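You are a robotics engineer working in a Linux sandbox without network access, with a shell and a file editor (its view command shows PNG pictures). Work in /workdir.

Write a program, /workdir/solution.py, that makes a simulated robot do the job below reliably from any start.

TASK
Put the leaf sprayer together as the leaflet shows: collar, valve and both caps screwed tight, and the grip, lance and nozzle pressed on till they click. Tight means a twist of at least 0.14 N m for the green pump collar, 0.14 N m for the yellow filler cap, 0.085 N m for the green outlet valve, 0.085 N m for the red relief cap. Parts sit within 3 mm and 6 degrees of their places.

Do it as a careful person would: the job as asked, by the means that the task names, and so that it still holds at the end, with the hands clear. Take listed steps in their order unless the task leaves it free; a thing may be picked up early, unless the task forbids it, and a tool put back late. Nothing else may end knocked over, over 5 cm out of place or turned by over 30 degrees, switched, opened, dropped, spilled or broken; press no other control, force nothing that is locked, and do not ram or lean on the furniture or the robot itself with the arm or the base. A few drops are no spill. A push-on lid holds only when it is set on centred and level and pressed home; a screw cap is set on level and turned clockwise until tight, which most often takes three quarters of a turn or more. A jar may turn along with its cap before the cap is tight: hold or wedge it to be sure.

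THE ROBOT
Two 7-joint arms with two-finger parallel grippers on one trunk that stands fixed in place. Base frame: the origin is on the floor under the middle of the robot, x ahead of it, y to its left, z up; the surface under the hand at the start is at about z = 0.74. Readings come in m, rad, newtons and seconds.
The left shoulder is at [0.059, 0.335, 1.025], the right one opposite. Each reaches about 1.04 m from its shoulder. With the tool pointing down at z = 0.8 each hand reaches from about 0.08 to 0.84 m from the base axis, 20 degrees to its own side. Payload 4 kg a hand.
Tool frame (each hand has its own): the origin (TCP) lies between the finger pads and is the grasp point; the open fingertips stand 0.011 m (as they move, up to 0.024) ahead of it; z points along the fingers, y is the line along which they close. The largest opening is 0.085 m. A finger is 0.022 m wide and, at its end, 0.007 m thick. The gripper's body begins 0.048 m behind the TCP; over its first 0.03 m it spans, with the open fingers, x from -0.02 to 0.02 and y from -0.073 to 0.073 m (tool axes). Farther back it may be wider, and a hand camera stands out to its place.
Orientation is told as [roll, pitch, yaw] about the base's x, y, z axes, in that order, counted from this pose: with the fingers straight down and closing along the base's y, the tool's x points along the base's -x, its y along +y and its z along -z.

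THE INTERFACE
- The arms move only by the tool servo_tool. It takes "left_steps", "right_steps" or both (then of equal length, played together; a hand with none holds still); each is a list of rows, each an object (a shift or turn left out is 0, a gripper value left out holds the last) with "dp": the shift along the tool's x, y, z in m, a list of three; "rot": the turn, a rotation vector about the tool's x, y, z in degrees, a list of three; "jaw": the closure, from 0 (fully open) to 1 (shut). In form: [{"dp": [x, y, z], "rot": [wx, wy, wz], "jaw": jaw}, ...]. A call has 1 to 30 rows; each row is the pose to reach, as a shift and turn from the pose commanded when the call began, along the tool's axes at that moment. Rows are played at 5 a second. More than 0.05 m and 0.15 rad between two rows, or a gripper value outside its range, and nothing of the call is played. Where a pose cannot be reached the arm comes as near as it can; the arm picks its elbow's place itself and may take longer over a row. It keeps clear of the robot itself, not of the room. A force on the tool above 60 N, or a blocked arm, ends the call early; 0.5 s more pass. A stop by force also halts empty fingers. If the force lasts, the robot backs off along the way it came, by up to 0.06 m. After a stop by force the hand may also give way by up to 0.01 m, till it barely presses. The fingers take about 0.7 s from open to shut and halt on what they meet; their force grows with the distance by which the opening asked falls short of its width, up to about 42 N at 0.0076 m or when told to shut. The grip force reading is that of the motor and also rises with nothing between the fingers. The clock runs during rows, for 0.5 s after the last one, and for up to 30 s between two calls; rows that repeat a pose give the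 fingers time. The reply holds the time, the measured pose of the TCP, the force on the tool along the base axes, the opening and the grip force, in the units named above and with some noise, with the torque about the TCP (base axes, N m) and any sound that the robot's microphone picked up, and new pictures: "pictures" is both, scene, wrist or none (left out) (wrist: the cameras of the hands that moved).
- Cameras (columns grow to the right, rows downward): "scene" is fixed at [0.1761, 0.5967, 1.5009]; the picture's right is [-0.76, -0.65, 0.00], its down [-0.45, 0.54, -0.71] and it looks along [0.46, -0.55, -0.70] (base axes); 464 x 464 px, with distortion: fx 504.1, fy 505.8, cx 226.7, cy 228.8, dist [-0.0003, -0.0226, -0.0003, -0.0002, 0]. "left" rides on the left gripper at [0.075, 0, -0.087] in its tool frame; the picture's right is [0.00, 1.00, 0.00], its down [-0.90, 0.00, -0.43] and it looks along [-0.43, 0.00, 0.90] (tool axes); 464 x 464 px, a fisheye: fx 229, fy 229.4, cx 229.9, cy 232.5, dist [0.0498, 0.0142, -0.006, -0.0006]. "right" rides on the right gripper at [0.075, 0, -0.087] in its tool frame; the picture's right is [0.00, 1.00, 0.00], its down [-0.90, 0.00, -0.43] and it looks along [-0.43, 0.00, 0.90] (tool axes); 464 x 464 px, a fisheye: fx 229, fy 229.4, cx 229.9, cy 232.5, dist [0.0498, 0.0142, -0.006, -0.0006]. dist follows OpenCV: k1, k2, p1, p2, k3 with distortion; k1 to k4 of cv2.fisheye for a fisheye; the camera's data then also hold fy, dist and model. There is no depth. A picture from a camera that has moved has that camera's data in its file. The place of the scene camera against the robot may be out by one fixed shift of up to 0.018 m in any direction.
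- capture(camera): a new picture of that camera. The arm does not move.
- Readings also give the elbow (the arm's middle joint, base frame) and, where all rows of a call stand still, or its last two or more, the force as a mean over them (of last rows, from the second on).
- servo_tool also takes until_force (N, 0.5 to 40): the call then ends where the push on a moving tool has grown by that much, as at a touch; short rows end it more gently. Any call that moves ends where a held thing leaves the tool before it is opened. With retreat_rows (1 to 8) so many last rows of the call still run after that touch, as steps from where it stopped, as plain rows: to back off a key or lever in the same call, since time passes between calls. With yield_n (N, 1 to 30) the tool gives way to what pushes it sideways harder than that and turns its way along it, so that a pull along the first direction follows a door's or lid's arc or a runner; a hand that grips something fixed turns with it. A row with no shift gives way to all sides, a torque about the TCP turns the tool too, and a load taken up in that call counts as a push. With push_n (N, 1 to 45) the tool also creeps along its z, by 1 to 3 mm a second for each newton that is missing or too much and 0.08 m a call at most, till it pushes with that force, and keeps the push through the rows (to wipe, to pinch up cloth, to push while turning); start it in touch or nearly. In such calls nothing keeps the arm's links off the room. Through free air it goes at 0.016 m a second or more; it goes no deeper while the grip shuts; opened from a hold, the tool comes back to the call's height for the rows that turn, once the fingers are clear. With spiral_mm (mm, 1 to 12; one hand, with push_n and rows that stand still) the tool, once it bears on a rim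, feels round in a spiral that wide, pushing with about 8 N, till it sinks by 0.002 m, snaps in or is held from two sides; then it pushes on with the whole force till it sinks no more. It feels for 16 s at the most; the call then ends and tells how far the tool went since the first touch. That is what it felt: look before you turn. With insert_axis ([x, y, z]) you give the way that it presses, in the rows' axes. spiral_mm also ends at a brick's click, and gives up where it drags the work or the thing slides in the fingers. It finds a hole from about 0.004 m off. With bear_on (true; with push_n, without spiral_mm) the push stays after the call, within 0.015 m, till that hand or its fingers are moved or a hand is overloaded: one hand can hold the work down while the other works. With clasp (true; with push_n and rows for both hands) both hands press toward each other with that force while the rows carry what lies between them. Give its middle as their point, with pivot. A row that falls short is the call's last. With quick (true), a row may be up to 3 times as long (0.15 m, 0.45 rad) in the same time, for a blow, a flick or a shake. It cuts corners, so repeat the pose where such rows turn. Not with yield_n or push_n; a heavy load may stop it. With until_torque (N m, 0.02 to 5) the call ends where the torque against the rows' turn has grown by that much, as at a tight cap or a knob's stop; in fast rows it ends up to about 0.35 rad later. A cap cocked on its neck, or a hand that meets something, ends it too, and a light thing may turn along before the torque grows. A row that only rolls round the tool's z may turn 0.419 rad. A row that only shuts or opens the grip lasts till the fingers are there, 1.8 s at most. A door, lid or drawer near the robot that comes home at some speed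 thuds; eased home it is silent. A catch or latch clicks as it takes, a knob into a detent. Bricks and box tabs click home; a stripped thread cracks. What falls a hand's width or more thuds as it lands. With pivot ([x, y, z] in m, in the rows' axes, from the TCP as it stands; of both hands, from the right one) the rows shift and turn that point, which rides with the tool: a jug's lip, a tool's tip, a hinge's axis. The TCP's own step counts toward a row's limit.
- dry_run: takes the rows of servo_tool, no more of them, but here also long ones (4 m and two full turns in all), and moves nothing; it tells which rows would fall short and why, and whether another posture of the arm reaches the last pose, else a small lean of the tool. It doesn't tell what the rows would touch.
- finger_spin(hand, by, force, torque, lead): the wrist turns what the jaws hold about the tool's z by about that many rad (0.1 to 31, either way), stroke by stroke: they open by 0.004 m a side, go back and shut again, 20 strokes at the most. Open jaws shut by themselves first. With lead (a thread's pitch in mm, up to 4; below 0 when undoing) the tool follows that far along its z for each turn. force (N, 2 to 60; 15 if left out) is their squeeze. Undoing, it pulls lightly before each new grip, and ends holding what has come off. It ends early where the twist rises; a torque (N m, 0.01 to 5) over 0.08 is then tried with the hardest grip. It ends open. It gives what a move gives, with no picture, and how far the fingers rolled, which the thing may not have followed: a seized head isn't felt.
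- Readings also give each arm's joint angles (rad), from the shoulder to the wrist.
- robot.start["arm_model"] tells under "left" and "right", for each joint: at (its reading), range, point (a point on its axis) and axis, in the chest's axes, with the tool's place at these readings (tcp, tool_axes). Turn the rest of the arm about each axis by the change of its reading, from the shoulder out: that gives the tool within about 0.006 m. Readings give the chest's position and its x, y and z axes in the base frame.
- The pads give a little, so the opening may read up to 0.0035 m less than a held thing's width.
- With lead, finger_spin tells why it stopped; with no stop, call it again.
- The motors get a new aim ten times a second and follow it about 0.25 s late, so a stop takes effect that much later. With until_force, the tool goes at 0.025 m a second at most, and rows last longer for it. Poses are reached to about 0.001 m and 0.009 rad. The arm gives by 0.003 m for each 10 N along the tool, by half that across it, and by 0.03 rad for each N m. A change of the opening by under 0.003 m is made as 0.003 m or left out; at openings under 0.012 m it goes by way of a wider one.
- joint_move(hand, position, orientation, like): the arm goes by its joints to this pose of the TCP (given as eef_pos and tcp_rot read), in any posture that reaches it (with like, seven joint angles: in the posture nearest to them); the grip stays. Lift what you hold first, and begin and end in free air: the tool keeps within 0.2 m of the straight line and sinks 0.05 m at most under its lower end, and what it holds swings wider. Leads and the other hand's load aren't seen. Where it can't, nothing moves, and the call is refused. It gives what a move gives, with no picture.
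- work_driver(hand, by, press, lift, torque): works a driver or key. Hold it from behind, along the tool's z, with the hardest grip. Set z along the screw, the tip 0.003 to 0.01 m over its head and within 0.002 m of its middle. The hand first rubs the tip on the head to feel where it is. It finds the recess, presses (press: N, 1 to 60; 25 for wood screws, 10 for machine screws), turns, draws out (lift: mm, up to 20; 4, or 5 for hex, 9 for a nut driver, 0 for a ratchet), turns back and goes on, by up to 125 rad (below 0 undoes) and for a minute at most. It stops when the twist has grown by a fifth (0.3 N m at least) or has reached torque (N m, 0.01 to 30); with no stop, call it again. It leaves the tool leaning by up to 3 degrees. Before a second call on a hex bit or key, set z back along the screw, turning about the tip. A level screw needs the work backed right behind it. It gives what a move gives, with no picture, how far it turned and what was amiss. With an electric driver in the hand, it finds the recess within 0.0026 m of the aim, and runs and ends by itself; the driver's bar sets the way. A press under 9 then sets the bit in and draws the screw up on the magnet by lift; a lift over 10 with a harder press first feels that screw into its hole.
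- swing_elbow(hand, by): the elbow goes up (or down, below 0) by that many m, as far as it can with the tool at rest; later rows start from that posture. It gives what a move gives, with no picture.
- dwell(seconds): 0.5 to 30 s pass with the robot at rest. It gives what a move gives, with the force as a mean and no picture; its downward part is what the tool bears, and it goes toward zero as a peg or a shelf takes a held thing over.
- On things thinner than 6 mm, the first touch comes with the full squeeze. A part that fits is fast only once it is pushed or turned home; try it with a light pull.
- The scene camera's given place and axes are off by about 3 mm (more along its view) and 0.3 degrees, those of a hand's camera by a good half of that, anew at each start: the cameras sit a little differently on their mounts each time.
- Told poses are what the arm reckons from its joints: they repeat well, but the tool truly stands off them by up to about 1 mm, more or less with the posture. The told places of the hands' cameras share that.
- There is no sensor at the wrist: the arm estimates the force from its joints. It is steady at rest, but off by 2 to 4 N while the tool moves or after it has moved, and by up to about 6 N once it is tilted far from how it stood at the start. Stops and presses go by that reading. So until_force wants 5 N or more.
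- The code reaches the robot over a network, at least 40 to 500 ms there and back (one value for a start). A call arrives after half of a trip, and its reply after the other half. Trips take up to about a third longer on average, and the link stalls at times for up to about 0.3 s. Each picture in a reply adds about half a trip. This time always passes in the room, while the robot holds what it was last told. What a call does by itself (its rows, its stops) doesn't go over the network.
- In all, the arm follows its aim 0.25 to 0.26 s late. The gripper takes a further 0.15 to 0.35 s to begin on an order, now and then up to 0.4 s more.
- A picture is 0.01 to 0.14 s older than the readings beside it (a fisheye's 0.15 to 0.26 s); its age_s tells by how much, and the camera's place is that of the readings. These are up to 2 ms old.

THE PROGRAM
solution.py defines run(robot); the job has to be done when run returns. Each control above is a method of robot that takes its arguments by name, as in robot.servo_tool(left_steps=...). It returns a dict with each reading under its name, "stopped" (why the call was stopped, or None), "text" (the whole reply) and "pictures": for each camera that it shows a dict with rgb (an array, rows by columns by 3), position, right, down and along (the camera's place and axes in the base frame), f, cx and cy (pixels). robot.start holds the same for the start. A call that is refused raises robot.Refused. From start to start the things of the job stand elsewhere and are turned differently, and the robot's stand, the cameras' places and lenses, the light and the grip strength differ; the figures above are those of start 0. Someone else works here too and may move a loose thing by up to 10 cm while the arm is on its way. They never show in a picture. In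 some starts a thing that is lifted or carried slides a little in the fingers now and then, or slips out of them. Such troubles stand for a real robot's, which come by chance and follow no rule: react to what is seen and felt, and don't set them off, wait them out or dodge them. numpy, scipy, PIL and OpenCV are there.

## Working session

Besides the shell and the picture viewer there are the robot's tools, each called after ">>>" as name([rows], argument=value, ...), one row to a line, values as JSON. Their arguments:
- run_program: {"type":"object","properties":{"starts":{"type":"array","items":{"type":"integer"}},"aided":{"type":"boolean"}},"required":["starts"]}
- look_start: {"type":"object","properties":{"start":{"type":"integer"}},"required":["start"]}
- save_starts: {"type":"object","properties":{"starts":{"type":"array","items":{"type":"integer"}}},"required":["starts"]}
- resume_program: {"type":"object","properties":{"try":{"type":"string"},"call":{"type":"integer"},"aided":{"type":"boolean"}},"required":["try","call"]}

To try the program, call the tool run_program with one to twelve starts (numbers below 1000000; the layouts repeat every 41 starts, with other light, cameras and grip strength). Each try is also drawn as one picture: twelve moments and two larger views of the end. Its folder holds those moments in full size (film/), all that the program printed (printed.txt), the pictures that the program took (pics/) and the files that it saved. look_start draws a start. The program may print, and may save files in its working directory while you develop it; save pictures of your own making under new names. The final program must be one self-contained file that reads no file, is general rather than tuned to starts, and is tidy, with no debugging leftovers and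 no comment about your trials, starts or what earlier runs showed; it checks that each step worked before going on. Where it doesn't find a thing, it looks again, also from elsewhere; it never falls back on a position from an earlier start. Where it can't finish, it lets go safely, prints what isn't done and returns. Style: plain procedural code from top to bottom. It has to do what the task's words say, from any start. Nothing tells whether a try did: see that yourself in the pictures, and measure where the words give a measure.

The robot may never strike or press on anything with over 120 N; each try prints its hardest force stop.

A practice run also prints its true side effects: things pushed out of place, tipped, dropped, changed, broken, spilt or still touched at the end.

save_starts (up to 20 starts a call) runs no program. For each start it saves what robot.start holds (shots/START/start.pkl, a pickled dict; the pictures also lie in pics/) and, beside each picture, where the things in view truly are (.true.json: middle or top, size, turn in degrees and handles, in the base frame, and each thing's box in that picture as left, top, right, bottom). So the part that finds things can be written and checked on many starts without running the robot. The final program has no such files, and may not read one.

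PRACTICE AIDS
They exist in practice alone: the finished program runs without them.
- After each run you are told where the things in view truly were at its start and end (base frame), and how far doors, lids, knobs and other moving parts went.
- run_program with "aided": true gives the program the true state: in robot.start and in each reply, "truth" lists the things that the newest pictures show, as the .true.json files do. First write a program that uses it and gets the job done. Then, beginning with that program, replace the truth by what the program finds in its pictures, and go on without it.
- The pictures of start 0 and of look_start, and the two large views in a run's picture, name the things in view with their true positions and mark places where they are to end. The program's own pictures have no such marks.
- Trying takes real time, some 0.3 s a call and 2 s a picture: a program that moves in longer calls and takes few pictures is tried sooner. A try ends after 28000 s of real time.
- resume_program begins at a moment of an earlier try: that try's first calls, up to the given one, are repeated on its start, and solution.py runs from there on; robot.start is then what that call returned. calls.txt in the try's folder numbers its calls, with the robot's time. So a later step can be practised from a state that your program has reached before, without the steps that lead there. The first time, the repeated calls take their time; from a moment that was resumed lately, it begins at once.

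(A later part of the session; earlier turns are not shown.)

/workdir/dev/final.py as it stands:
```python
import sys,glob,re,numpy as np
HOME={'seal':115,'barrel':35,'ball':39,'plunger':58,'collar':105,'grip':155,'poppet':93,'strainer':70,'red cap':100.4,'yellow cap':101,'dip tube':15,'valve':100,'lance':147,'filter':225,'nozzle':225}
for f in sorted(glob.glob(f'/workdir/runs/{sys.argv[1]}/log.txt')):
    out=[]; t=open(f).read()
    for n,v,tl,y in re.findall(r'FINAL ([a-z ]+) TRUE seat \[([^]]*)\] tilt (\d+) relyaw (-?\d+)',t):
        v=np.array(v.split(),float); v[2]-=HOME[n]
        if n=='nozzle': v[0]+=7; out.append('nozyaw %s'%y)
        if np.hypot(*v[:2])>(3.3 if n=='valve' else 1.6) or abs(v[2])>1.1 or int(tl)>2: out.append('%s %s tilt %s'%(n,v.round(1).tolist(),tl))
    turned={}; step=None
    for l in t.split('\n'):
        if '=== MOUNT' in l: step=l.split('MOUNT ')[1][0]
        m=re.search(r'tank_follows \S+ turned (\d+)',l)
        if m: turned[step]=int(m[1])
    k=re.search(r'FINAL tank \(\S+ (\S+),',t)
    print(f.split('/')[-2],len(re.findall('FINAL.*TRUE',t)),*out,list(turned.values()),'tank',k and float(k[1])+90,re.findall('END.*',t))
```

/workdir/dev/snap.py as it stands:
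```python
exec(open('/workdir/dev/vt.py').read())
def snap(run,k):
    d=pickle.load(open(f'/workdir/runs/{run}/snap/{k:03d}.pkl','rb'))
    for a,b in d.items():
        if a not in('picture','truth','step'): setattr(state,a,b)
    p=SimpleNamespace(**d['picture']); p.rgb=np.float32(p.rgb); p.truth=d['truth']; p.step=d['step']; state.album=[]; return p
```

>>> run_program(starts=[30,31,35,37,38,39,40,21,28,14], aided=true)

```text
start 30: the program ran to its end; ended at 1113 s after 512 calls; force stops 0; side effects: none; picture: runs/022_start30/film.png
truly, at the start (base frame, m): pump seal middle [0.479, 0.09, 0.753], turned 133.0 degrees; pump barrel middle [0.737, 0.19, 0.797], turned 168.0 degrees; valve ball middle [0.508, 0.265, 0.758], turned -52.0 degrees; pump plunger middle [0.67, 0.31, 0.803], turned -90.0 degrees; filler strainer middle [0.781, -0.182, 0.766], turned -86.0 degrees; dip tube middle [0.71, -0.3, 0.802], turned -90.0 degrees; nozzle filter middle [0.492, -0.281, 0.758], turned -87.0 degrees; relief poppet middle [0.436, 0.299, 0.754], turned 114.0 degrees; green pump collar middle [0.705, 0.477, 0.757], turned 172.0 degrees; black pump grip middle [0.6, 0.407, 0.763], turned 169.0 degrees; yellow filler cap middle [0.612, -0.399, 0.754], turned -23.0 degrees; green outlet valve middle [0.444, -0.206, 0.754], turned -96.0 degrees; brass lance middle [0.68, 0.39, 0.793], turned -90.0 degrees; orange nozzle middle [0.566, -0.193, 0.759], turned -147.0 degrees; red relief cap middle [0.414, -0.065, 0.754], turned -10.0 degrees; sprayer tank middle [0.61, 0.025, 0.81], turned -90.0 degrees
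truly, at the end (base frame, m): green pump collar middle [0.628, 0.101, 0.87], turned 108.0 degrees; black pump grip middle [0.627, 0.1, 0.918], turned 90.0 degrees; yellow filler cap middle [0.593, -0.012, 0.863], turned 23.0 degrees; green outlet valve middle [0.643, 0.034, 0.878], turned -76.0 degrees; brass lance middle [0.645, 0.035, 0.94], turned -160.0 degrees; orange nozzle middle [0.639, 0.037, 0.991], turned -106.0 degrees; red relief cap middle [0.577, 0.056, 0.863], turned -36.0 degrees; muslin middle [0.546, -0.544, 0.757], its own corners [[0.653, -0.48, 0.741], [0.612, -0.585, 0.741], [0.573, -0.685, 0.761], [0.399, -0.472, 0.741]], 38% lying open
Trouble: the strainer cannot be set down in this grasp
Trouble: the red cap is not where it was
The sprayer is put together.

start 31: the program ran to its end; ended at 1096 s after 513 calls; force stops 0; side effects: none; picture: runs/022_start31/film.png
truly, at the start (base frame, m): pump seal middle [0.455, -0.108, 0.751], turned -171.0 degrees; pump barrel middle [0.697, 0.04, 0.797], turned -67.0 degrees; valve ball middle [0.47, 0.256, 0.758], turned -143.0 degrees; pump plunger middle [0.67, 0.16, 0.803], turned -90.0 degrees; filler strainer middle [0.728, -0.214, 0.775], turned -155.0 degrees; dip tube middle [0.71, -0.45, 0.802], turned -90.0 degrees; nozzle filter middle [0.356, -0.319, 0.749], turned 132.0 degrees; relief poppet middle [0.527, 0.27, 0.763], turned -46.0 degrees; green pump collar middle [0.673, 0.34, 0.757], turned 32.0 degrees; black pump grip middle [0.729, -0.038, 0.763], turned 128.0 degrees; yellow filler cap middle [0.602, -0.434, 0.762], turned -3.0 degrees; green outlet valve middle [0.471, -0.309, 0.762], turned -78.0 degrees; brass lance middle [0.68, 0.24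, 0.793], turned -90.0 degrees; orange nozzle middle [0.638, -0.311, 0.759], turned 39.0 degrees; red relief cap middle [0.527, -0.324, 0.763], turned -100.0 degrees; sprayer tank middle [0.61, -0.125, 0.81], turned -90.0 degrees
truly, at the end (base frame, m): pump plunger middle [0.631, -0.05, 0.861], turned -167.0 degrees; green pump collar middle [0.63, -0.05, 0.87], turned -21.0 degrees; black pump grip middle [0.631, -0.051, 0.918], turned 107.0 degrees; yellow filler cap middle [0.597, -0.163, 0.863], turned -5.0 degrees; green outlet valve middle [0.647, -0.114, 0.878], turned -142.0 degrees; brass lance middle [0.648, -0.116, 0.94], turned -50.0 degrees; orange nozzle middle [0.642, -0.114, 0.991], turned -107.0 degrees; red relief cap middle [0.579, -0.095, 0.863], turned -107.0 degrees; muslin middle [0.547, -0.693, 0.757], its own corners [[0.653, -0.629, 0.741], [0.612, -0.735, 0.741], [0.574, -0.835, 0.761], [0.4, -0.622, 0.741]], 38% lying open
Trouble: the robot refused a move (it found no way there; nothing moved)
Trouble: the nozzle cannot be set down in this grasp
Trouble: the nozzle lies otherwise than it seemed
The sprayer is put together.

start 35: the program ran to its end; ended at 1080 s after 545 calls; force stops 0; side effects: none; picture: runs/022_start35/film.png
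truly, at the start (base frame, m): pump seal middle [0.553, -0.062, 0.753], turned -77.0 degrees; pump barrel middle [0.778, 0.069, 0.797], turned -50.0 degrees; valve ball middle [0.538, 0.198, 0.758], turned -165.0 degrees; pump plunger middle [0.72, 0.16, 0.803], turned -90.0 degrees; filler strainer middle [0.867, -0.389, 0.762], turned -60.0 degrees; dip tube middle [0.76, -0.45, 0.802], turned -90.0 degrees; nozzle filter middle [0.514, -0.269, 0.758], turned -109.0 degrees; relief poppet middle [0.571, 0.272, 0.763], turned 134.0 degrees; green pump collar middle [0.664, 0.221, 0.765], turned -107.0 degrees; black pump grip middle [0.748, 0.321, 0.755], turned 40.0 degrees; yellow filler cap middle [0.687, -0.415, 0.762], turned 127.0 degrees; green outlet valve middle [0.56, -0.209, 0.762], turned 7.0 degrees; brass lance middle [0.73, 0.24, 0.793], turned -90.0 degrees; orange nozzle middle [0.66, -0.285, 0.759], turned 158.0 degrees; red relief cap middle [0.397, -0.299, 0.754], turned 102.0 degrees; sprayer tank middle [0.66, -0.125, 0.81], turned -90.0 degrees
truly, at the end (base frame, m): pump plunger middle [0.674, -0.039, 0.861], turned 142.0 degrees; green pump collar middle [0.674, -0.039, 0.87], turned 174.0 degrees; black pump grip middle [0.673, -0.038, 0.918], turned 7.0 degrees; yellow filler cap middle [0.631, -0.149, 0.863], turned 136.0 degrees; green outlet valve middle [0.689, -0.106, 0.878], turned 92.0 degrees; brass lance middle [0.686, -0.106, 0.94], turned -134.0 degrees; orange nozzle middle [0.68, -0.105, 0.991], turned -106.0 degrees; red relief cap middle [0.619, -0.081, 0.863], turned 51.0 degrees; muslin middle [0.597, -0.693, 0.757], its own corners [[0.703, -0.629, 0.741], [0.662, -0.735, 0.741], [0.624, -0.835, 0.761], [0.45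, -0.622, 0.741]], 38% lying open
Trouble: the robot refused a move (it found no way there; nothing moved)
Trouble: the strainer cannot be set down in this grasp
Trouble: the robot refused a move (it found no way there; nothing moved)
Trouble: the strainer cannot be set down in this grasp
Trouble: the left hand was stopped on its way
Trouble: the filter is not where it was
The sprayer is put together.

start 37: the program ran to its end; ended at 929 s after 484 calls; force stops 0; side effects: none; picture: runs/022_start37/film.png
truly, at the start (base frame, m): pump seal middle [0.589, 0.041, 0.753], turned 5.0 degrees; pump barrel middle [0.628, 0.326, 0.788], turned 8.0 degrees; valve ball middle [0.528, 0.246, 0.758], turned 27.0 degrees; pump plunger middle [0.72, 0.16, 0.803], turned -90.0 degrees; filler strainer middle [0.775, -0.11, 0.775], turned 176.0 degrees; dip tube middle [0.76, -0.45, 0.802], turned -90.0 degrees; nozzle filter middle [0.552, -0.212, 0.758], turned -148.0 degrees; relief poppet middle [0.526, 0.195, 0.763], turned 15.0 degrees; green pump collar middle [0.741, 0.334, 0.757], turned 71.0 degrees; black pump grip middle [0.678, 0.223, 0.763], turned 131.0 degrees; yellow filler cap middle [0.657, -0.468, 0.762], turned -27.0 degrees; green outlet valve middle [0.544, -0.441, 0.762], turned -54.0 degrees; brass lance middle [0.73, 0.24, 0.793], turned -90.0 degrees; orange nozzle middle [0.61, -0.344, 0.759], turned -89.0 degrees; red relief cap middle [0.436, -0.349, 0.754], turned -176.0 degrees; sprayer tank middle [0.66, -0.125, 0.81], turned -90.0 degrees
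truly, at the end (base frame, m): green pump collar middle [0.693, -0.056, 0.87], turned -24.0 degrees; black pump grip middle [0.694, -0.057, 0.918], turned 97.0 degrees; yellow filler cap middle [0.653, -0.167, 0.863], turned 4.0 degrees; green outlet valve middle [0.705, -0.121, 0.878], turned -121.0 degrees; brass lance middle [0.707, -0.122, 0.94], turned -103.0 degrees; orange nozzle middle [0.701, -0.12, 0.991], turned -110.0 degrees; red relief cap middle [0.64, -0.098, 0.863], turned -118.0 degrees; muslin middle [0.597, -0.693, 0.757], its own corners [[0.703, -0.629, 0.741], [0.662, -0.735, 0.741], [0.624, -0.835, 0.761], [0.45, -0.622, 0.741]], 38% lying open
The sprayer is put together.

start 38: the program ran to its end; ended at 1148 s after 593 calls; force stops 0; side effects: none; picture: runs/022_start38/film.png
truly, at the start (base frame, m): pump seal middle [0.551, 0.092, 0.753], turned -107.0 degrees; pump barrel middle [0.674, 0.359, 0.797], turned -159.0 degrees; valve ball middle [0.55, 0.353, 0.758], turned -52.0 degrees; pump plunger middle [0.72, 0.26, 0.803], turned -90.0 degrees; filler strainer middle [0.709, -0.271, 0.775], turned -15.0 degrees; dip tube middle [0.76, -0.35, 0.802], turned -90.0 degrees; nozzle filter middle [0.512, -0.321, 0.758], turned -54.0 degrees; relief poppet middle [0.493, 0.299, 0.754], turned -79.0 degrees; green pump collar middle [0.635, 0.25, 0.765], turned -90.0 degrees; black pump grip middle [0.792, 0.059, 0.763], turned -3.0 degrees; yellow filler cap middle [0.676, -0.378, 0.762], turned 113.0 degrees; green outlet valve middle [0.463, -0.188, 0.753], turned -38.0 degrees; brass lance middle [0.73, 0.34, 0.793], turned -90.0 degrees; orange nozzle middle [0.607, -0.236, 0.759], turned -145.0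 degrees; red relief cap middle [0.593, -0.323, 0.763], turned -156.0 degrees; sprayer tank middle [0.66, -0.025, 0.81], turned -90.0 degrees
truly, at the end (base frame, m): green pump collar middle [0.651, 0.055, 0.87], turned -147.0 degrees; black pump grip middle [0.65, 0.054, 0.918], turned 140.0 degrees; yellow filler cap middle [0.613, -0.057, 0.863], turned 127.0 degrees; green outlet valve middle [0.664, -0.011, 0.878], turned -98.0 degrees; brass lance middle [0.667, -0.012, 0.94], turned -148.0 degrees; orange nozzle middle [0.66, -0.01, 0.991], turned -101.0 degrees; red relief cap middle [0.598, 0.011, 0.863], turned -114.0 degrees; muslin middle [0.596, -0.594, 0.757], its own corners [[0.703, -0.53, 0.741], [0.662, -0.635, 0.741], [0.623, -0.735, 0.761], [0.449, -0.522, 0.741]], 38% lying open
Trouble: the seal is not where it was
Trouble: the grip lies otherwise than it seemed
Trouble: the grip lies otherwise than it seemed
Trouble: the grip does not click
Trouble: the grip lies otherwise than it seemed
Trouble: the grip lies otherwise than it seemed
Trouble: the dip tube cannot be set down in this grasp
The sprayer is put together.

start 39: the program ran to its end; ended at 923 s after 486 calls; force stops 0; side effects: none; picture: runs/022_start39/film.png
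truly, at the start (base frame, m): pump seal middle [0.422, -0.134, 0.744], turned -51.0 degrees; pump barrel middle [0.631, 0.157, 0.797], turned 71.0 degrees; valve ball middle [0.556, 0.319, 0.749], turned -63.0 degrees; pump plunger middle [0.72, 0.16, 0.803], turned -90.0 degrees; filler strainer middle [0.862, -0.471, 0.763], turned -85.0 degrees; dip tube middle [0.76, -0.45, 0.802], turned -90.0 degrees; nozzle filter middle [0.598, -0.3, 0.758], turned -164.0 degrees; relief poppet middle [0.522, 0.271, 0.763], turned -58.0 degrees; green pump collar middle [0.635, 0.319, 0.762], turned -163.0 degrees; black pump grip middle [0.787, 0.29, 0.763], turned -16.0 degrees; yellow filler cap middle [0.68, -0.4, 0.762], turned -90.0 degrees; green outlet valve middle [0.487, -0.439, 0.756], turned 119.0 degrees; brass lance middle [0.73, 0.24, 0.793], turned -90.0 degrees; orange nozzle middle [0.651, -0.296, 0.759], turned -142.0 degrees; red relief cap middle [0.513, -0.544, 0.754], turned 141.0 degrees; sprayer tank middle [0.66, -0.125, 0.81], turned -90.0 degrees
truly, at the end (base frame, m): green pump collar middle [0.677, -0.051, 0.87], turned 93.0 degrees; black pump grip middle [0.678, -0.05, 0.918], turned -42.0 degrees; yellow filler cap middle [0.639, -0.163, 0.863], turned -93.0 degrees; green outlet valve middle [0.691, -0.115, 0.878], turned -154.0 degrees; brass lance middle [0.692, -0.118, 0.94], turned -92.0 degrees; orange nozzle middle [0.686, -0.116, 0.991], turned -107.0 degrees; red relief cap middle [0.624, -0.094, 0.863], turned 153.0 degrees; muslin middle [0.597, -0.693, 0.757], its own corners [[0.703, -0.629, 0.741], [0.662, -0.735, 0.741], [0.624, -0.835, 0.761], [0.45, -0.622, 0.741]], 38% lying open
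Trouble: the ball lies otherwise than it seemed
The sprayer is put together.

start 40: the program ran to its end; ended at 935 s after 511 calls; force stops 0; side effects: none; picture: runs/022_start40/film.png
truly, at the start (base frame, m): pump seal middle [0.445, 0.065, 0.744], turned -63.0 degrees; pump barrel middle [0.781, 0.35, 0.797], turned -106.0 degrees; valve ball middle [0.489, 0.31, 0.749], turned 135.0 degrees; pump plunger middle [0.72, 0.26, 0.803], turned -90.0 degrees; filler strainer middle [0.835, -0.145, 0.766], turned 130.0 degrees; dip tube middle [0.76, -0.35, 0.802], turned -90.0 degrees; nozzle filter middle [0.561, -0.323, 0.758], turned -21.0 degrees; relief poppet middle [0.538, 0.242, 0.763], turned 163.0 degrees; green pump collar middle [0.629, 0.293, 0.765], turned -168.0 degrees; black pump grip middle [0.776, 0.267, 0.763], turned -24.0 degrees; yellow filler cap middle [0.664, -0.272, 0.762], turned 160.0 degrees; green outlet valve middle [0.493, -0.309, 0.755], turned -147.0 degrees; brass lance middle [0.73, 0.34, 0.793], turned -90.0 degrees; orange nozzle middle [0.628, -0.21, 0.766], turned -90.0 degrees; red relief cap middle [0.603, -0.385, 0.763], turned 164.0 degrees; sprayer tank middle [0.66, -0.025, 0.81], turned -90.0 degrees
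truly, at the end (base frame, m): pump plunger middle [0.673, 0.057, 0.861], turned -156.0 degrees; green pump collar middle [0.673, 0.057, 0.87], turned 127.0 degrees; black pump grip middle [0.674, 0.056, 0.918], turned -75.0 degrees; yellow filler cap middle [0.632, -0.054, 0.863], turned 161.0 degrees; green outlet valve middle [0.684, -0.011, 0.878], turned -73.0 degrees; brass lance middle [0.687, -0.01, 0.94], turned -77.0 degrees; orange nozzle middle [0.68, -0.008, 0.99], turned -110.0 degrees; red relief cap middle [0.619, 0.015, 0.863], turned -155.0 degrees; muslin middle [0.597, -0.593, 0.757], its own corners [[0.703, -0.529, 0.741], [0.662, -0.635, 0.741], [0.624, -0.735, 0.761], [0.45, -0.522, 0.741]], 38% lying open
The sprayer is put together.

start 21: the program ran to its end; ended at 1129 s after 513 calls; force stops 0; side effects: none; picture: runs/022_start21/film.png
truly, at the start (base frame, m): pump seal middle [0.515, 0.066, 0.753], turned -107.0 degrees; pump barrel middle [0.776, -0.03, 0.797], turned 111.0 degrees; valve ball middle [0.569, 0.166, 0.758], turned -109.0 degrees; pump plunger middle [0.72, 0.21, 0.803], turned -90.0 degrees; filler strainer middle [0.761, -0.491, 0.766], turned -142.0 degrees; dip tube middle [0.76, -0.4, 0.802], turned -90.0 degrees; nozzle filter middle [0.486, -0.219, 0.749], turned 32.0 degrees; relief poppet middle [0.437, 0.148, 0.754], turned -154.0 degrees; green pump collar middle [0.62, 0.378, 0.757], turned 74.0 degrees; black pump grip middle [0.627, 0.086, 0.763], turned 93.0 degrees; yellow filler cap middle [0.609, -0.346, 0.762], turned -135.0 degrees; green outlet valve middle [0.535, -0.439, 0.762], turned 20.0 degrees; brass lance middle [0.73, 0.29, 0.793], turned -90.0 degrees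; orange nozzle middle [0.667, -0.466, 0.752], turned -124.0 degrees; red relief cap middle [0.555, -0.172, 0.763], turned 145.0 degrees; sprayer tank middle [0.66, -0.075, 0.81], turned -90.0 degrees
truly, at the end (base frame, m): pump plunger middle [0.665, -0.01, 0.861], turned -179.0 degrees; green pump collar middle [0.664, -0.01, 0.87], turned -36.0 degrees; black pump grip middle [0.666, -0.01, 0.918], turned 103.0 degrees; yellow filler cap middle [0.622, -0.12, 0.863], turned -110.0 degrees; green outlet valve middle [0.675, -0.077, 0.878], turned -109.0 degrees; brass lance middle [0.677, -0.077, 0.94], turned -147.0 degrees; orange nozzle middle [0.67, -0.075, 0.991], turned -109.0 degrees; red relief cap middle [0.61, -0.051, 0.863], turned 126.0 degrees; muslin middle [0.597, -0.643, 0.757], its own corners [[0.703, -0.579, 0.741], [0.662, -0.685, 0.741], [0.624, -0.785, 0.761], [0.45, -0.572, 0.741]], 38% lying open
Trouble: the filter is not where it was
Trouble: the filter is not where it was
Trouble: the right hand was stopped on its way
The sprayer is put together.

start 28: the program ran to its end; ended at 973 s after 501 calls; force stops 0; side effects: none; picture: runs/022_start28/film.png
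truly, at the start (base frame, m): pump seal middle [0.545, -0.049, 0.753], turned 155.0 degrees; pump barrel middle [0.666, 0.225, 0.797], turned -108.0 degrees; valve ball middle [0.546, 0.221, 0.758], turned 119.0 degrees; pump plunger middle [0.72, 0.16, 0.803], turned -90.0 degrees; filler strainer middle [0.861, -0.339, 0.766], turned -161.0 degrees; dip tube middle [0.76, -0.45, 0.802], turned -90.0 degrees; nozzle filter middle [0.578, -0.308, 0.758], turned -141.0 degrees; relief poppet middle [0.436, 0.106, 0.754], turned -25.0 degrees; green pump collar middle [0.783, 0.272, 0.765], turned -177.0 degrees; black pump grip middle [0.64, 0.155, 0.763], turned 124.0 degrees; yellow filler cap middle [0.636, -0.461, 0.762], turned -20.0 degrees; green outlet valve middle [0.488, -0.324, 0.753], turned 154.0 degrees; brass lance middle [0.73, 0.24, 0.793], turned -90.0 degrees; orange nozzle middle [0.628, -0.31, 0.766], turned -90.0 degrees; red relief cap middle [0.56, -0.423, 0.763], turned 43.0 degrees; sprayer tank middle [0.66, -0.125, 0.81], turned -90.0 degrees
truly, at the end (base frame, m): pump plunger middle [0.679, -0.038, 0.861], turned -165.0 degrees; green pump collar middle [0.679, -0.038, 0.87], turned 116.0 degrees; black pump grip middle [0.678, -0.037, 0.918], turned 92.0 degrees; yellow filler cap middle [0.642, -0.15, 0.863], turned 8.0 degrees; green outlet valve middle [0.692, -0.104, 0.878], turned -107.0 degrees; brass lance middle [0.695, -0.104, 0.94], turned -72.0 degrees; orange nozzle middle [0.688, -0.102, 0.99], turned -108.0 degrees; red relief cap middle [0.626, -0.082, 0.863], turned 55.0 degrees; muslin middle [0.596, -0.694, 0.757], its own corners [[0.703, -0.63, 0.741], [0.662, -0.735, 0.741], [0.623, -0.835, 0.761], [0.449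, -0.622, 0.741]], 38% lying open
Trouble: the collar is not where it was
The sprayer is put together.

start 14: the program ran to its end; ended at 1134 s after 501 calls; force stops 0; side effects: none; picture: runs/022_start14/film.png
truly, at the start (base frame, m): pump seal middle [0.442, 0.008, 0.749], turned 27.0 degrees; pump barrel middle [0.716, 0.159, 0.797], turned 176.0 degrees; valve ball middle [0.475, 0.204, 0.758], turned -34.0 degrees; pump plunger middle [0.67, 0.16, 0.803], turned -90.0 degrees; filler strainer middle [0.86, -0.398, 0.766], turned -140.0 degrees; dip tube middle [0.71, -0.45, 0.802], turned -90.0 degrees; nozzle filter middle [0.528, -0.344, 0.758], turned -23.0 degrees; relief poppet middle [0.519, 0.236, 0.763], turned 28.0 degrees; green pump collar middle [0.662, 0.351, 0.757], turned 19.0 degrees; black pump grip middle [0.613, 0.137, 0.763], turned -177.0 degrees; yellow filler cap middle [0.624, -0.547, 0.754], turned 112.0 degrees; green outlet valve middle [0.493, -0.481, 0.762], turned 25.0 degrees; brass lance middle [0.68, 0.24, 0.793], turned -90.0 degrees; orange nozzle middle [0.625, -0.32, 0.759], turned -46.0 degrees; red relief cap middle [0.53, -0.549, 0.754], turned 117.0 degrees; sprayer tank middle [0.61, -0.125, 0.81], turned -90.0 degrees
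truly, at the end (base frame, m): green pump collar middle [0.627, -0.036, 0.87], turned -59.0 degrees; black pump grip middle [0.626, -0.036, 0.918], turned 134.0 degrees; yellow filler cap middle [0.589, -0.147, 0.863], turned 140.0 degrees; green outlet valve middle [0.64, -0.101, 0.878], turned -124.0 degrees; brass lance middle [0.643, -0.102, 0.94], turned -143.0 degrees; orange nozzle middle [0.636, -0.1, 0.991], turned -109.0 degrees; red relief cap middle [0.574, -0.079, 0.863], turned 146.0 degrees; muslin middle [0.547, -0.693, 0.757], its own corners [[0.653, -0.629, 0.741], [0.612, -0.735, 0.741], [0.574, -0.835, 0.761], [0.4, -0.622, 0.741]], 38% lying open
Trouble: the seal is not where it was
Trouble: the lance has slipped
The sprayer is put together.
```

```bash
cd /workdir && python dev/final.py '022_*'; cat dev/show.sh; cat dev/events.py; for d in runs/022_*; do echo $d; grep -E "NOTE|STOP|heard" $d/stops.txt 2>/dev/null | head -0; done; cat dev/log.py
```

```text
022_start14 14 nozyaw 0 [727, 724, 726, 723] tank -19.0 ['END real 2394 cpu 190']
022_start21 15 ball [-0.9, -0.3, 0.0] tilt 5 grip [1.9, 0.8, -0.1] tilt 1 nozyaw 2 [726, 741, 724, 728] tank -21.0 ['END real 2429 cpu 217']
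022_start28 15 ball [1.6, -1.0, 0.0] tilt 6 nozyaw 0 [726, 727, 728, 744] tank -18.0 ['END real 2118 cpu 151']
022_start30 15 barrel [1.5, 0.6, 0.4] tilt 0 ball [1.2, 1.6, 0.0] tilt 1 nozyaw 1 [727, 726, 724, 740] tank -17.0 ['END real 2357 cpu 171']
022_start31 15 ball [-1.7, 0.7, 0.0] tilt 7 nozyaw 0 [725, 736, 724, 736] tank -17.0 ['END real 2393 cpu 220']
022_start35 15 ball [1.7, -1.4, 0.0] tilt 6 nozyaw 5 [724, 727, 726, 726] tank -21.0 ['END real 2371 cpu 177']
022_start37 14 barrel [-1.3, -1.0, 0.4] tilt 0 ball [-1.6, -0.0, 0.0] tilt 14 nozyaw 0 [728, 728, 726, 734] tank -20.0 ['END real 2091 cpu 167']
022_start38 15 ball [-0.5, 0.9, 0.0] tilt 4 nozyaw 8 [722, 728, 727, 732] tank -19.0 ['END real 2491 cpu 215']
022_start39 15 ball [-0.8, -1.3, 0.0] tilt 5 nozyaw 2 [726, 746, 728, 704] tank -19.0 ['END real 2107 cpu 164']
022_start40 14 grip [1.9, -0.9, -0.1] tilt 1 nozyaw 0 [726, 728, 724, 734] tank -20.0 ['END real 2128 cpu 159']
#!/bin/bash
# show.sh run from to [grep-out]
grep -vE '^ *[0-9.]+ +(picture|> )' runs/$1/log.txt | sed -n "/$2/,/$3/p" | sed "s/stopped in row/row/; s/ ([a-z]* hand): the force on the tool changed.*/ FORCE/; s/ ([a-z]* hand): the torque grew.*/ TORQUE/; s/np.float64//g; s/ cpu 0\.[0-9]//; s/ q \[[^]]*\]//; s/ servo//; s/{'until_\([a-z]\)[a-z]*': \([0-9.]\{1,4\}\)[0-9]*}/u\1\2/; s/  */ /g; s/\[ /[/g" | cut -c1-210
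"""Replays logged looks: yields (run, kind, picture, album) with the state as it was."""
import sys,re; sys.path.insert(0,'/workdir/dev')
exec(open('/workdir/dev/snap.py').read()); from mont import mont
np.set_printoptions(suppress=True,precision=1,linewidth=190)
@functools.lru_cache(40)
def pic(run,k):
    d=pickle.load(open(f'/workdir/runs/{run}/snap/{k:03d}.pkl','rb')); p=SimpleNamespace(**d['picture']); p.rgb=np.float32(p.rgb); return p
def events(pattern,kinds):
    for f in sorted(glob.glob(f'/workdir/runs/{pattern}/log.txt')):
        run=f.split('/')[-2]; album=[]; k=0; survey=True; fresh=False
        for l in open(f):
            m=re.search(r'picture (\d+)',l)
            if m:
                k=int(m[1])
                if survey and k>2: album.append(k)
            elif 'MOUNT' in l: survey=False
            elif '> search_round' in l: album=[]
            elif '> set_down' in l: fresh=True
            elif 'search_parts' in l and not survey: album.append(k)
            kind=l.split()[1] if len(l.split())>1 else ''
            if kind=='look_closely' and fresh: album=[]; fresh=False
            if kind in kinds:
                p=snap(run,k); state.album=[pic(run,j) for j in album]; p.line=l.strip(); p.k=k; p.run=run[4:]; yield p
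            if kind=='look_closely': album.append(k)
def ttank(p):
    t=p.truth.get('sprayer tank')
    return t and pose([t['centre'][0]*1000,t['centre'][1]*1000,BOARD_TOP])@turn(Z,t['yaw']+90)@pose((0,25.5,0))
runs/022_start14
runs/022_start21
runs/022_start28
runs/022_start30
runs/022_start31
runs/022_start35
runs/022_start37
runs/022_start38
runs/022_start39
runs/022_start40


# ---- development logging
import pickle, time, traceback, copy, os
np.set_printoptions(suppress=True, precision=1, linewidth=200)
TRUE={'seal':'pump seal','barrel':'pump barrel','ball':'valve ball','plunger':'pump plunger','collar':'green pump collar','grip':'black pump grip','poppet':'relief poppet','strainer':'filler strainer','red cap':'red relief cap','yellow cap':'yellow filler cap','dip tube':'dip tube','valve':'green outlet valve','lance':'brass lance','filter':'nozzle filter','nozzle':'orange nozzle'}
D=SimpleNamespace(f=None,n=0,pic=0,truth={},depth=0,step='')
def L(*a):
    if D.f is None: D.f=open('log.txt','a')
    D.f.write('%6.1f '%state.reading['time']+' '*D.depth+' '.join(str(x) for x in a)+'\n'); D.f.flush()
def snapshot(): return {k:v for k,v in vars(state).items() if k not in('robot','album','reading')}|{'reading':{k:v for k,v in state.reading.items() if k not in('pictures',)}}
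class Spy:
    def __init__(s,r): s.r=r; s.Refused=r.Refused; s.start=r.start
    def __getattr__(s,c):
        def call(**k):
            r=getattr(s.r,c)(**k); D.n+=1
            if r.get('truth'): D.truth={t['name']:t for t in r['truth']}
            if c=='capture': return r
            h=k.get('hand') or ('left' if 'left_steps' in k else 'right' if 'right_steps' in k else state.at_work or 'left')
            old,state.reading=state.reading,r; T=measured(h)
            p=carry(inverse(state.tank),T[:3,3]) if state.tank is not None else T[:3,3]
            L('#%d'%D.n,c[:5],h[0],len(k.get(h+'_steps',[])),{a:b for a,b in k.items() if a.startswith(('until','push','spir'))} or '','p',p,'sl %.0f yaw %.1f'%(slant(T),heading(T[:3,1])),'F',force(h),'Tz %.2f'%r[h+'_ft_torque'][2],'w %.1f'%opening(h),'q',joints(h)[[1,2,5,6]],
              'HEARD %s'%r['heard'] if r.get('heard') else '','STOP '+r['stopped'][:150] if r['stopped'] else '')
            if r['stopped']: open('stops.txt','a').write('#%d %s\n'%(D.n,r['text']))
            return r
        return call
def tdiff(name,T):
    t=D.truth.get(TRUE[name])
    if not t or T is None: return ''
    return 'err %s tilt %.0f/%d'%(carry(T,[7*(name=='nozzle'),0,height(name)/2])-np.array(t['centre'])*1000,angle(T[:3,2],Z),t['tilt'])+(' yaw %.0f/%d'%(heading(T[:3,0]),t['yaw']) if name=='nozzle' else '')
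def ttank():
    t=D.truth.get('sprayer tank')
    return t and pose([t['centre'][0]*1000,t['centre'][1]*1000,BOARD_TOP])@turn(Z,t['yaw']+90)@pose((0,25.5,0))
def tseat(name):
    t=D.truth.get(TRUE[name]); K=ttank()
    return '' if not t or K is None else 'TRUE seat %s tilt %d relyaw %d'%(carry(inverse(K),np.array(t['centre'])*1000)-[*PARTS[name]['neck'],height(name)/2],t['tilt'],rel(name)[0])
def rel(name):
    t,k=D.truth.get(TRUE[name]),D.truth.get('sprayer tank')
    return t and k and (wrapped(t['yaw']-k['yaw']),k['yaw'],round(t['centre'][2]*1000-BOARD_TOP-height(name)/2,1))
def wrap(fn,after=None,enter=False):
    f=globals()[fn]
    def g(*a,**k):
        if enter: L('>',fn,*[x for x in a if isinstance(x,(str,int,float))]); D.depth+=1
        t=time.process_time()
        try: r=f(*a,**k)
        except Trouble as e: L('TROUBLE in',fn,e); raise
        finally: D.depth-=enter
        if after: L(fn,after(r,*a),'cpu %.1f'%(time.process_time()-t))
        return r
    globals()[fn]=g
_dev=developed
def developed(hand,shot):
    p=_dev(hand,shot); D.pic+=1; p.id=D.pic; os.makedirs('snap',exist_ok=True)
    pickle.dump(dict(snapshot(),picture=dict(vars(p),rgb=np.uint8(p.rgb)),truth=D.truth,step=D.step),open('snap/%03d.pkl'%D.pic,'wb')); L('picture',D.pic); return p
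_sup=support
def support(*a): D.sup=_sup(*a); return D.sup
def _tank(r,*a):
    K=ttank(); return '%s sup %.2f at %s %.1f'%(r,D.sup,state.tank[:3,3],heading(state.tank[:3,0]))+('' if K is None else ' err %s %.1f'%(state.tank[:3,3]-K[:3,3],wrapped(heading(state.tank[:3,0])-heading(K[:3,0]))))
wrap('track_tank',_tank)
wrap('look_closely',lambda r,n,p:'%s sup %.2f %s'%(r,D.sup,tdiff(n,state.loose[n])))
_lih=look_in_hand
def look_in_hand(h,p,m):
    n,H=state.held[h]; r=_lih(h,p,m); H2=state.held[h][1]; c=(tip(state.width)-6)*Z; M=H2@inverse(H)
    L('look_in_hand','sup %.2f'%support({n:np.eye(4)},measured(h)@H2,[p],NOTHING),'moved',carry(M,c)-c,Rotation.from_matrix(M[:3,:3]).as_rotvec(degrees=True),tdiff(n,measured(h)@H2),'| before',tdiff(n,measured(h)@H)); return r
wrap('look_at_rod',lambda r,p:'%s sup %.2f top %s %s'%(r,D.sup,carry(state.mounted['plunger'],109*Z),tdiff('plunger',state.tank@state.mounted['plunger'])))
_fit=fit
def fit(*a,**k): D.fit=_fit(*a,**k); return D.fit
wrap('look_at_seat',lambda r,n,p:'%s %s tilt %.1f sup %.2f %s'%(r,(inverse(state.tank@state.mounted[n])@D.fit)[:3,3],angle(D.fit[:3,2],Z),D.sup,tseat(n)))
wrap('feel_for_hole',lambda r,h:r,True)
wrap('search_parts',lambda r,ns,p:'missing %s'%[n for n in ns if n not in state.loose])
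wrap('plan_move',lambda r,n,c,t,b:r and '%s slant %.0f lean %.0f w %d+%d%s%s'%(r.hand,slant(state.loose[n]@r.grasp),slant(r.grasp),r.width,r.extra,' BOLD'*b,' ODD'*(c is not grasps(n))))
wrap('plan_stroke',lambda r,n:r and '%s lean %.0f yaw %d span %d'%(r.hand,slant(r.grasp),r.yaw,r.span))
wrap('tank_follows',lambda r,*a:'%.1f turned %.0f rel %s'%(r,state.turned[D.step]+a[2],rel(D.step)))
wrap('lower',lambda r,*a:'z %.1f'%r)
wrap('calibrate',lambda r,h:'%s %s white %s'%(state.mount[h][:3,3],Rotation.from_matrix(state.mount[h][:3,:3]).as_rotvec(degrees=True)*10,state.white[h]))
for fn in 'survey take insert set_down screw stroke check_seat search_round recover put_away park find_tank relocate_tank'.split(): wrap(fn,enter=True)
wrap('press',lambda r,*a:r,True)
wrap('travel')
_mount=mount
def mount(name):
    D.step=name; os.makedirs('snap',exist_ok=True); k=0
    while os.path.exists('snap/step_%s_%d.pkl'%(name,k)): k+=1
    pickle.dump(dict(snapshot(),call=D.n),open('snap/step_%s_%d.pkl'%(name,k),'wb')); L('=== MOUNT',name,'call',D.n); _mount(name)
_run=run
def run(robot):
    t=time.time()
    try:
        _run(Spy(robot))
        if D.truth:
            seen={}; ps=[]
            for k in range(3): ps+=view(carry(state.tank,150*Z),170,unlike=ps,slope=35); seen.update(D.truth)
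            D.truth=seen
            for n in state.mounted: L('FINAL',n,tseat(n))
            L('FINAL tank',rel('tank' if 0 else 'collar'))
            for h in HANDS: park(h)
    except Exception: L(traceback.format_exc()); print(traceback.format_exc()[-600:])
    L('END real %.0f cpu %.0f'%(time.time()-t,time.process_time()))
```

```bash
cd /workdir && dev/show.sh 022_start38 'MOUNT nozzle' 'END' | grep -v FINAL; dev/show.sh 022_start35 'MOUNT nozzle' 'END' | grep -v FINAL
```

```text
1051.7 === MOUNT nozzle call 562
1051.7 plan_move None cpu 17.1
1051.7 plan_move right slant 0 lean 90 w 24+16 cpu 1.4
1075.8 #563 l 19 p [-326.9 480.3 252.5] sl 0 yaw -179.9 F [1.1 -0.9 0.6] Tz 0.21 w 23.2 
1081.1 #564 r 23 p [65.7 -231.2 75.2] sl 0 yaw 34.3 F [0.1 -0.1 -0.5] Tz 0.10 w 39.7 
1081.1 look_closely True sup 0.84 err [-1.8 0. -0.4] tilt 90/90 yaw -146/-146
1085.0 #566 r 12 uf7 p [63.4 -233.9 30.2] sl 2 yaw 34.2 F [-0.5 0.5 0.6] Tz 0.07 w 39.7 
1086.2 #567 r 1 p [63.4 -233.9 30.3] sl 2 yaw 34.2 F [-0.3 0.4 0.4] Tz 0.08 w 23.5 
1087.6 #568 r 4 p [63.3 -233.8 65.3] sl 2 yaw 34.1 F [0.1 1.4 -1.2] Tz 0.07 w 23.5 
1092.8 #569 r 21 p [40.5 -17. 266.3] sl 90 yaw -4.7 F [2.4 -2.3 0.8] Tz 0.46 w 23.5 
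1095.7 #570 swing r 0 p [40.7 -16.6 266.4] sl 90 yaw -4.7 F [1.8 -1.6 0.2] Tz 0.48 w 23.5 
1095.7 look_in_hand sup 0.30 moved [-0.3 -0.5 0. ] [0. 0. -0.] err [0.2 1.6 -0.3] tilt 0/0 yaw 161/-102 | before err [0.7 1.6 -0. ] tilt 0/0 yaw 161/-102
1095.7 track_tank False sup 0.38 at [632.8 -0.8 747.6] -19.0 err [-0.5 -0.9 -1. ] -0.0
1102.6 #572 r 27 p [-14.2 -11.7 225.6] sl 0 yaw -69.9 F [0.7 -0.5 0.5] Tz 0.07 w 23.5 
1102.6 track_tank True sup 0.64 at [631.7 0.5 747.6] -18.8 err [-1.6 0.4 -1. ] 0.2
1109.7 #574 r 26 p [41.5 -16.6 266.8] sl 90 yaw -4.3 F [2.1 -1.5 0.2] Tz 0.41 w 23.5 
1109.7 look_in_hand sup 0.32 moved [-0.4 -0.3 0. ] [0.1 0. -0.1] err [-0.5 0.8 -0.3] tilt 0/0 yaw 161/-101 | before err [-0.1 0.8 0.1] tilt 0/0 yaw 161/-101
1113.6 #576 r 16 uf7 p [41.6 -16.6 238.6] sl 90 yaw -4.3 F [0.5 -1.4 -0.3] Tz 0.32 w 23.5 STOP row 15 FORCE
1113.6 lower z 231.9
1115.6 #577 r 7 p [41.6 -17. 237. ] sl 90 yaw -4.3 F [3. -0.2 11.8] Tz 0.59 w 23.5 
1117.4 #578 r 6 p [41.5 -16.9 232.1] sl 90 yaw -4.2 F [3.2 -1. 17.3] Tz 0.30 w 23.5 HEARD snap 
1118.8 #579 r 4 p [41.7 -16.7 232.3] sl 90 yaw -4.1 F [0.6 -2.9 -0.8] Tz 0.34 w 23.5 
1118.8 press True
1120.0 #580 r 1 p [41.5 -16.6 233.5] sl 90 yaw -4.3 F [2.1 -2.2 -0. ] Tz 0.61 w 31.6 
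1121.4 #581 r 4 p [52.7 -60. 233.1] sl 90 yaw -4.3 F [1.6 -2.3 -0.4] Tz 0.36 w 31.6 
1122.4 #582 l 2 p [-322.5 481. 252.4] sl 0 yaw -179.9 F [0.9 2. -0.1] Tz -0.08 w 23.2 
1127.1 #583 r 20 p [36.3 -579.8 253.4] sl 0 yaw -90.1 F [1. 0.3 0.2] Tz -0.01 w 31.6 
1129.2 #584 swing r 0 p [36.5 -579.4 253.2] sl 0 yaw -90.1 F [0.2 -0.8 -0.4] Tz 0.07 w 31.6 
1133.3 #585 l 17 p [-54.5 24.1 309.3] sl 24 yaw 107.5 F [0.8 -0.4 1.2] Tz -0.04 w 23.2 
1137.6 #587 l 17 p [-323.1 481.3 251.6] sl 0 yaw 179.9 F [0.7 -0.6 1.1] Tz 0.12 w 23.2 
1141.6 #588 r 16 p [-49.1 -34.4 309.4] sl 24 yaw 167.6 F [1.4 -0.1 0.5] Tz 0.13 w 31.6 
1143.2 #590 r 4 p [-64.3 -59.7 296.7] sl 36 yaw 144.9 F [1.9 -0.5 1.4] Tz 0.30 w 31.6 
1144.3 #592 l 2 p [-322.5 481.3 252.1] sl 0 yaw 179.8 F [0. -0.8 0.3] Tz 0.02 w 23.2 
1148.2 #593 r 16 p [36.6 -579.8 252.5] sl 0 yaw -159.9 F [1. 0.5 0.1] Tz -0.01 w 31.6 
1148.2 END real 2491 cpu 215
 992.3 === MOUNT nozzle call 512
 992.3 plan_move None cpu 11.4
 992.3 plan_move right slant 0 lean 90 w 24+16
1008.6 #513 r 11 p [83.2 -188.3 74. ] sl 0 yaw -22.2 F [0. 0.5 1.1] Tz -0.02 w 39.7 
1008.6 look_closely True sup 0.67 err [-1.6 1.9 -0.1] tilt 90/90 yaw 158/158
1012.9 #515 r 12 uf7 p [80.6 -187.4 29.2] sl 4 yaw -21.7 F [1.4 0.8 0. ] Tz 0.02 w 39.7 
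1014.3 #516 r 1 p [81. -187.3 29.5] sl 4 yaw -21.7 F [1.4 0.8 0. ] Tz -0.01 w 23.9 
1015.8 #517 r 4 p [81.6 -187.2 64.6] sl 4 yaw -21.7 F [-0.9 0.1 0.3] Tz -0.28 w 23.9 
1022.1 #518 r 25 p [39.1 -17. 266.1] sl 90 yaw -10.5 F [0.1 0.4 -1.1] Tz -0.23 w 23.9 
1022.1 look_in_hand sup 0.38 moved [-0.2 -0.1 0. ] [0.1 0. -0. ] err [-1.2 1.5 0.5] tilt 0/1 yaw 159/-106 | before err [-1.1 1.5 0.7] tilt 0/1 yaw 159/-106
1022.1 track_tank False sup 0.41 at [652.1 -91.8 748.6] -21.4 err [-1. 1.4 0. ] -0.4
1029.1 #520 r 26 p [-13.5 -11.9 225.7] sl 0 yaw -70.2 F [-0.1 -0.6 -1.6] Tz -0.04 w 23.9 
1029.1 track_tank True sup 0.56 at [651.8 -91.6 748.2] -21.2 err [-1.3 1.6 -0.4] -0.2
1036.6 #522 r 26 p [39. -17. 266.2] sl 90 yaw -10.9 F [0. 0.3 0. ] Tz -0.12 w 23.5 
1036.6 look_in_hand sup 0.42 moved [0.2 -0. 0. ] [0.1 0. -0. ] err [-1.4 1.9 0.4] tilt 0/1 yaw 159/-106 | before err [-1.3 1.9 0.2] tilt 0/1 yaw 159/-106
1039.6 #524 r 16 uf7 p [39.5 -16.6 248.5] sl 90 yaw -11.0 F [-0.7 0.9 -0.4] Tz -0.30 w 23.5 STOP row 10 FORCE
1039.6 lower z 242.4
1041.1 #525 r 4 p [39.4 -17.8 243.5] sl 90 yaw -10.9 F [-1. 0.3 -1.2] Tz -0.32 w 23.5 
1041.1 feel_for_hole [-0.5 -0.7 -0. ]
1042.6 #526 r 3 uf7 p [39.4 -17.3 238. ] sl 90 yaw -10.9 F [-0.5 0.7 -1.8] Tz -0.31 w 23.5 STOP row 3 FORCE
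1042.6 lower z 231.9
1044.7 #527 r 7 p [39.1 -17.4 236.2] sl 90 yaw -11.0 F [0.6 -0. 11.8] Tz -0.34 w 23.5 
1046.5 #528 r 6 p [39.2 -17.6 231.8] sl 90 yaw -11.0 F [1.5 -1.1 18.1] Tz -0.18 w 23.5 HEARD snap 
1048.0 #529 r 4 p [39.4 -17.7 232. ] sl 90 yaw -11.0 F [-0.8 -0.8 -2.5] Tz -0.22 w 23.5 
1048.0 press True
1049.3 #530 r 1 p [39.2 -17.6 233.3] sl 90 yaw -11.0 F [-0.7 -0.7 -1.6] Tz -0.21 w 31.5 
1050.8 #531 r 4 p [47.5 -61.9 232.8] sl 90 yaw -11.0 F [-0.9 0.7 -1.9] Tz -0.35 w 31.5 
1051.8 #532 l 2 p [-395.6 546. 251.5] sl 0 yaw -19.9 F [0. 1.1 -0.3] Tz -0.06 w 22.9 
1056.4 #533 r 19 p [10. -499.4 252.8] sl 0 yaw -89.8 F [-0.1 -0.1 -0.8] Tz 0.03 w 31.5 
1062.0 #534 r 24 p [-25. -60.8 309.6] sl 23 yaw 67.4 F [0.3 -0.3 -0.6] Tz -0.11 w 31.5 
1063.1 #535 r 2 p [-33.2 -48. 311.6] sl 24 yaw 72.3 F [0.3 0.9 -0.4] Tz -0.22 w 31.5 
1067.4 #537 r 15 p [9.9 -498.7 252.3] sl 0 yaw -0.2 F [0.4 1. 0.6] Tz -0.27 w 31.5 
1072.2 #538 l 20 p [-60.2 0.7 310.7] sl 24 yaw 12.3 F [1.9 0.5 -2. ] Tz -0.20 w 22.9 
1074.0 #540 l 3 p [-89.4 10.3 294.8] sl 36 yaw 16.0 F [-0.2 -1.1 -1. ] Tz 0.13 w 22.9 
1078.8 #542 l 19 p [-397.1 544.7 250.3] sl 0 yaw -19.9 F [2.3 -0.6 0.1] Tz -0.10 w 22.9 
1079.9 #543 r 2 p [9.6 -498.4 252.4] sl 0 yaw -0.1 F [-0.4 1. 0.6] Tz -0.16 w 31.5 
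1079.9 END real 2371 cpu 177
```

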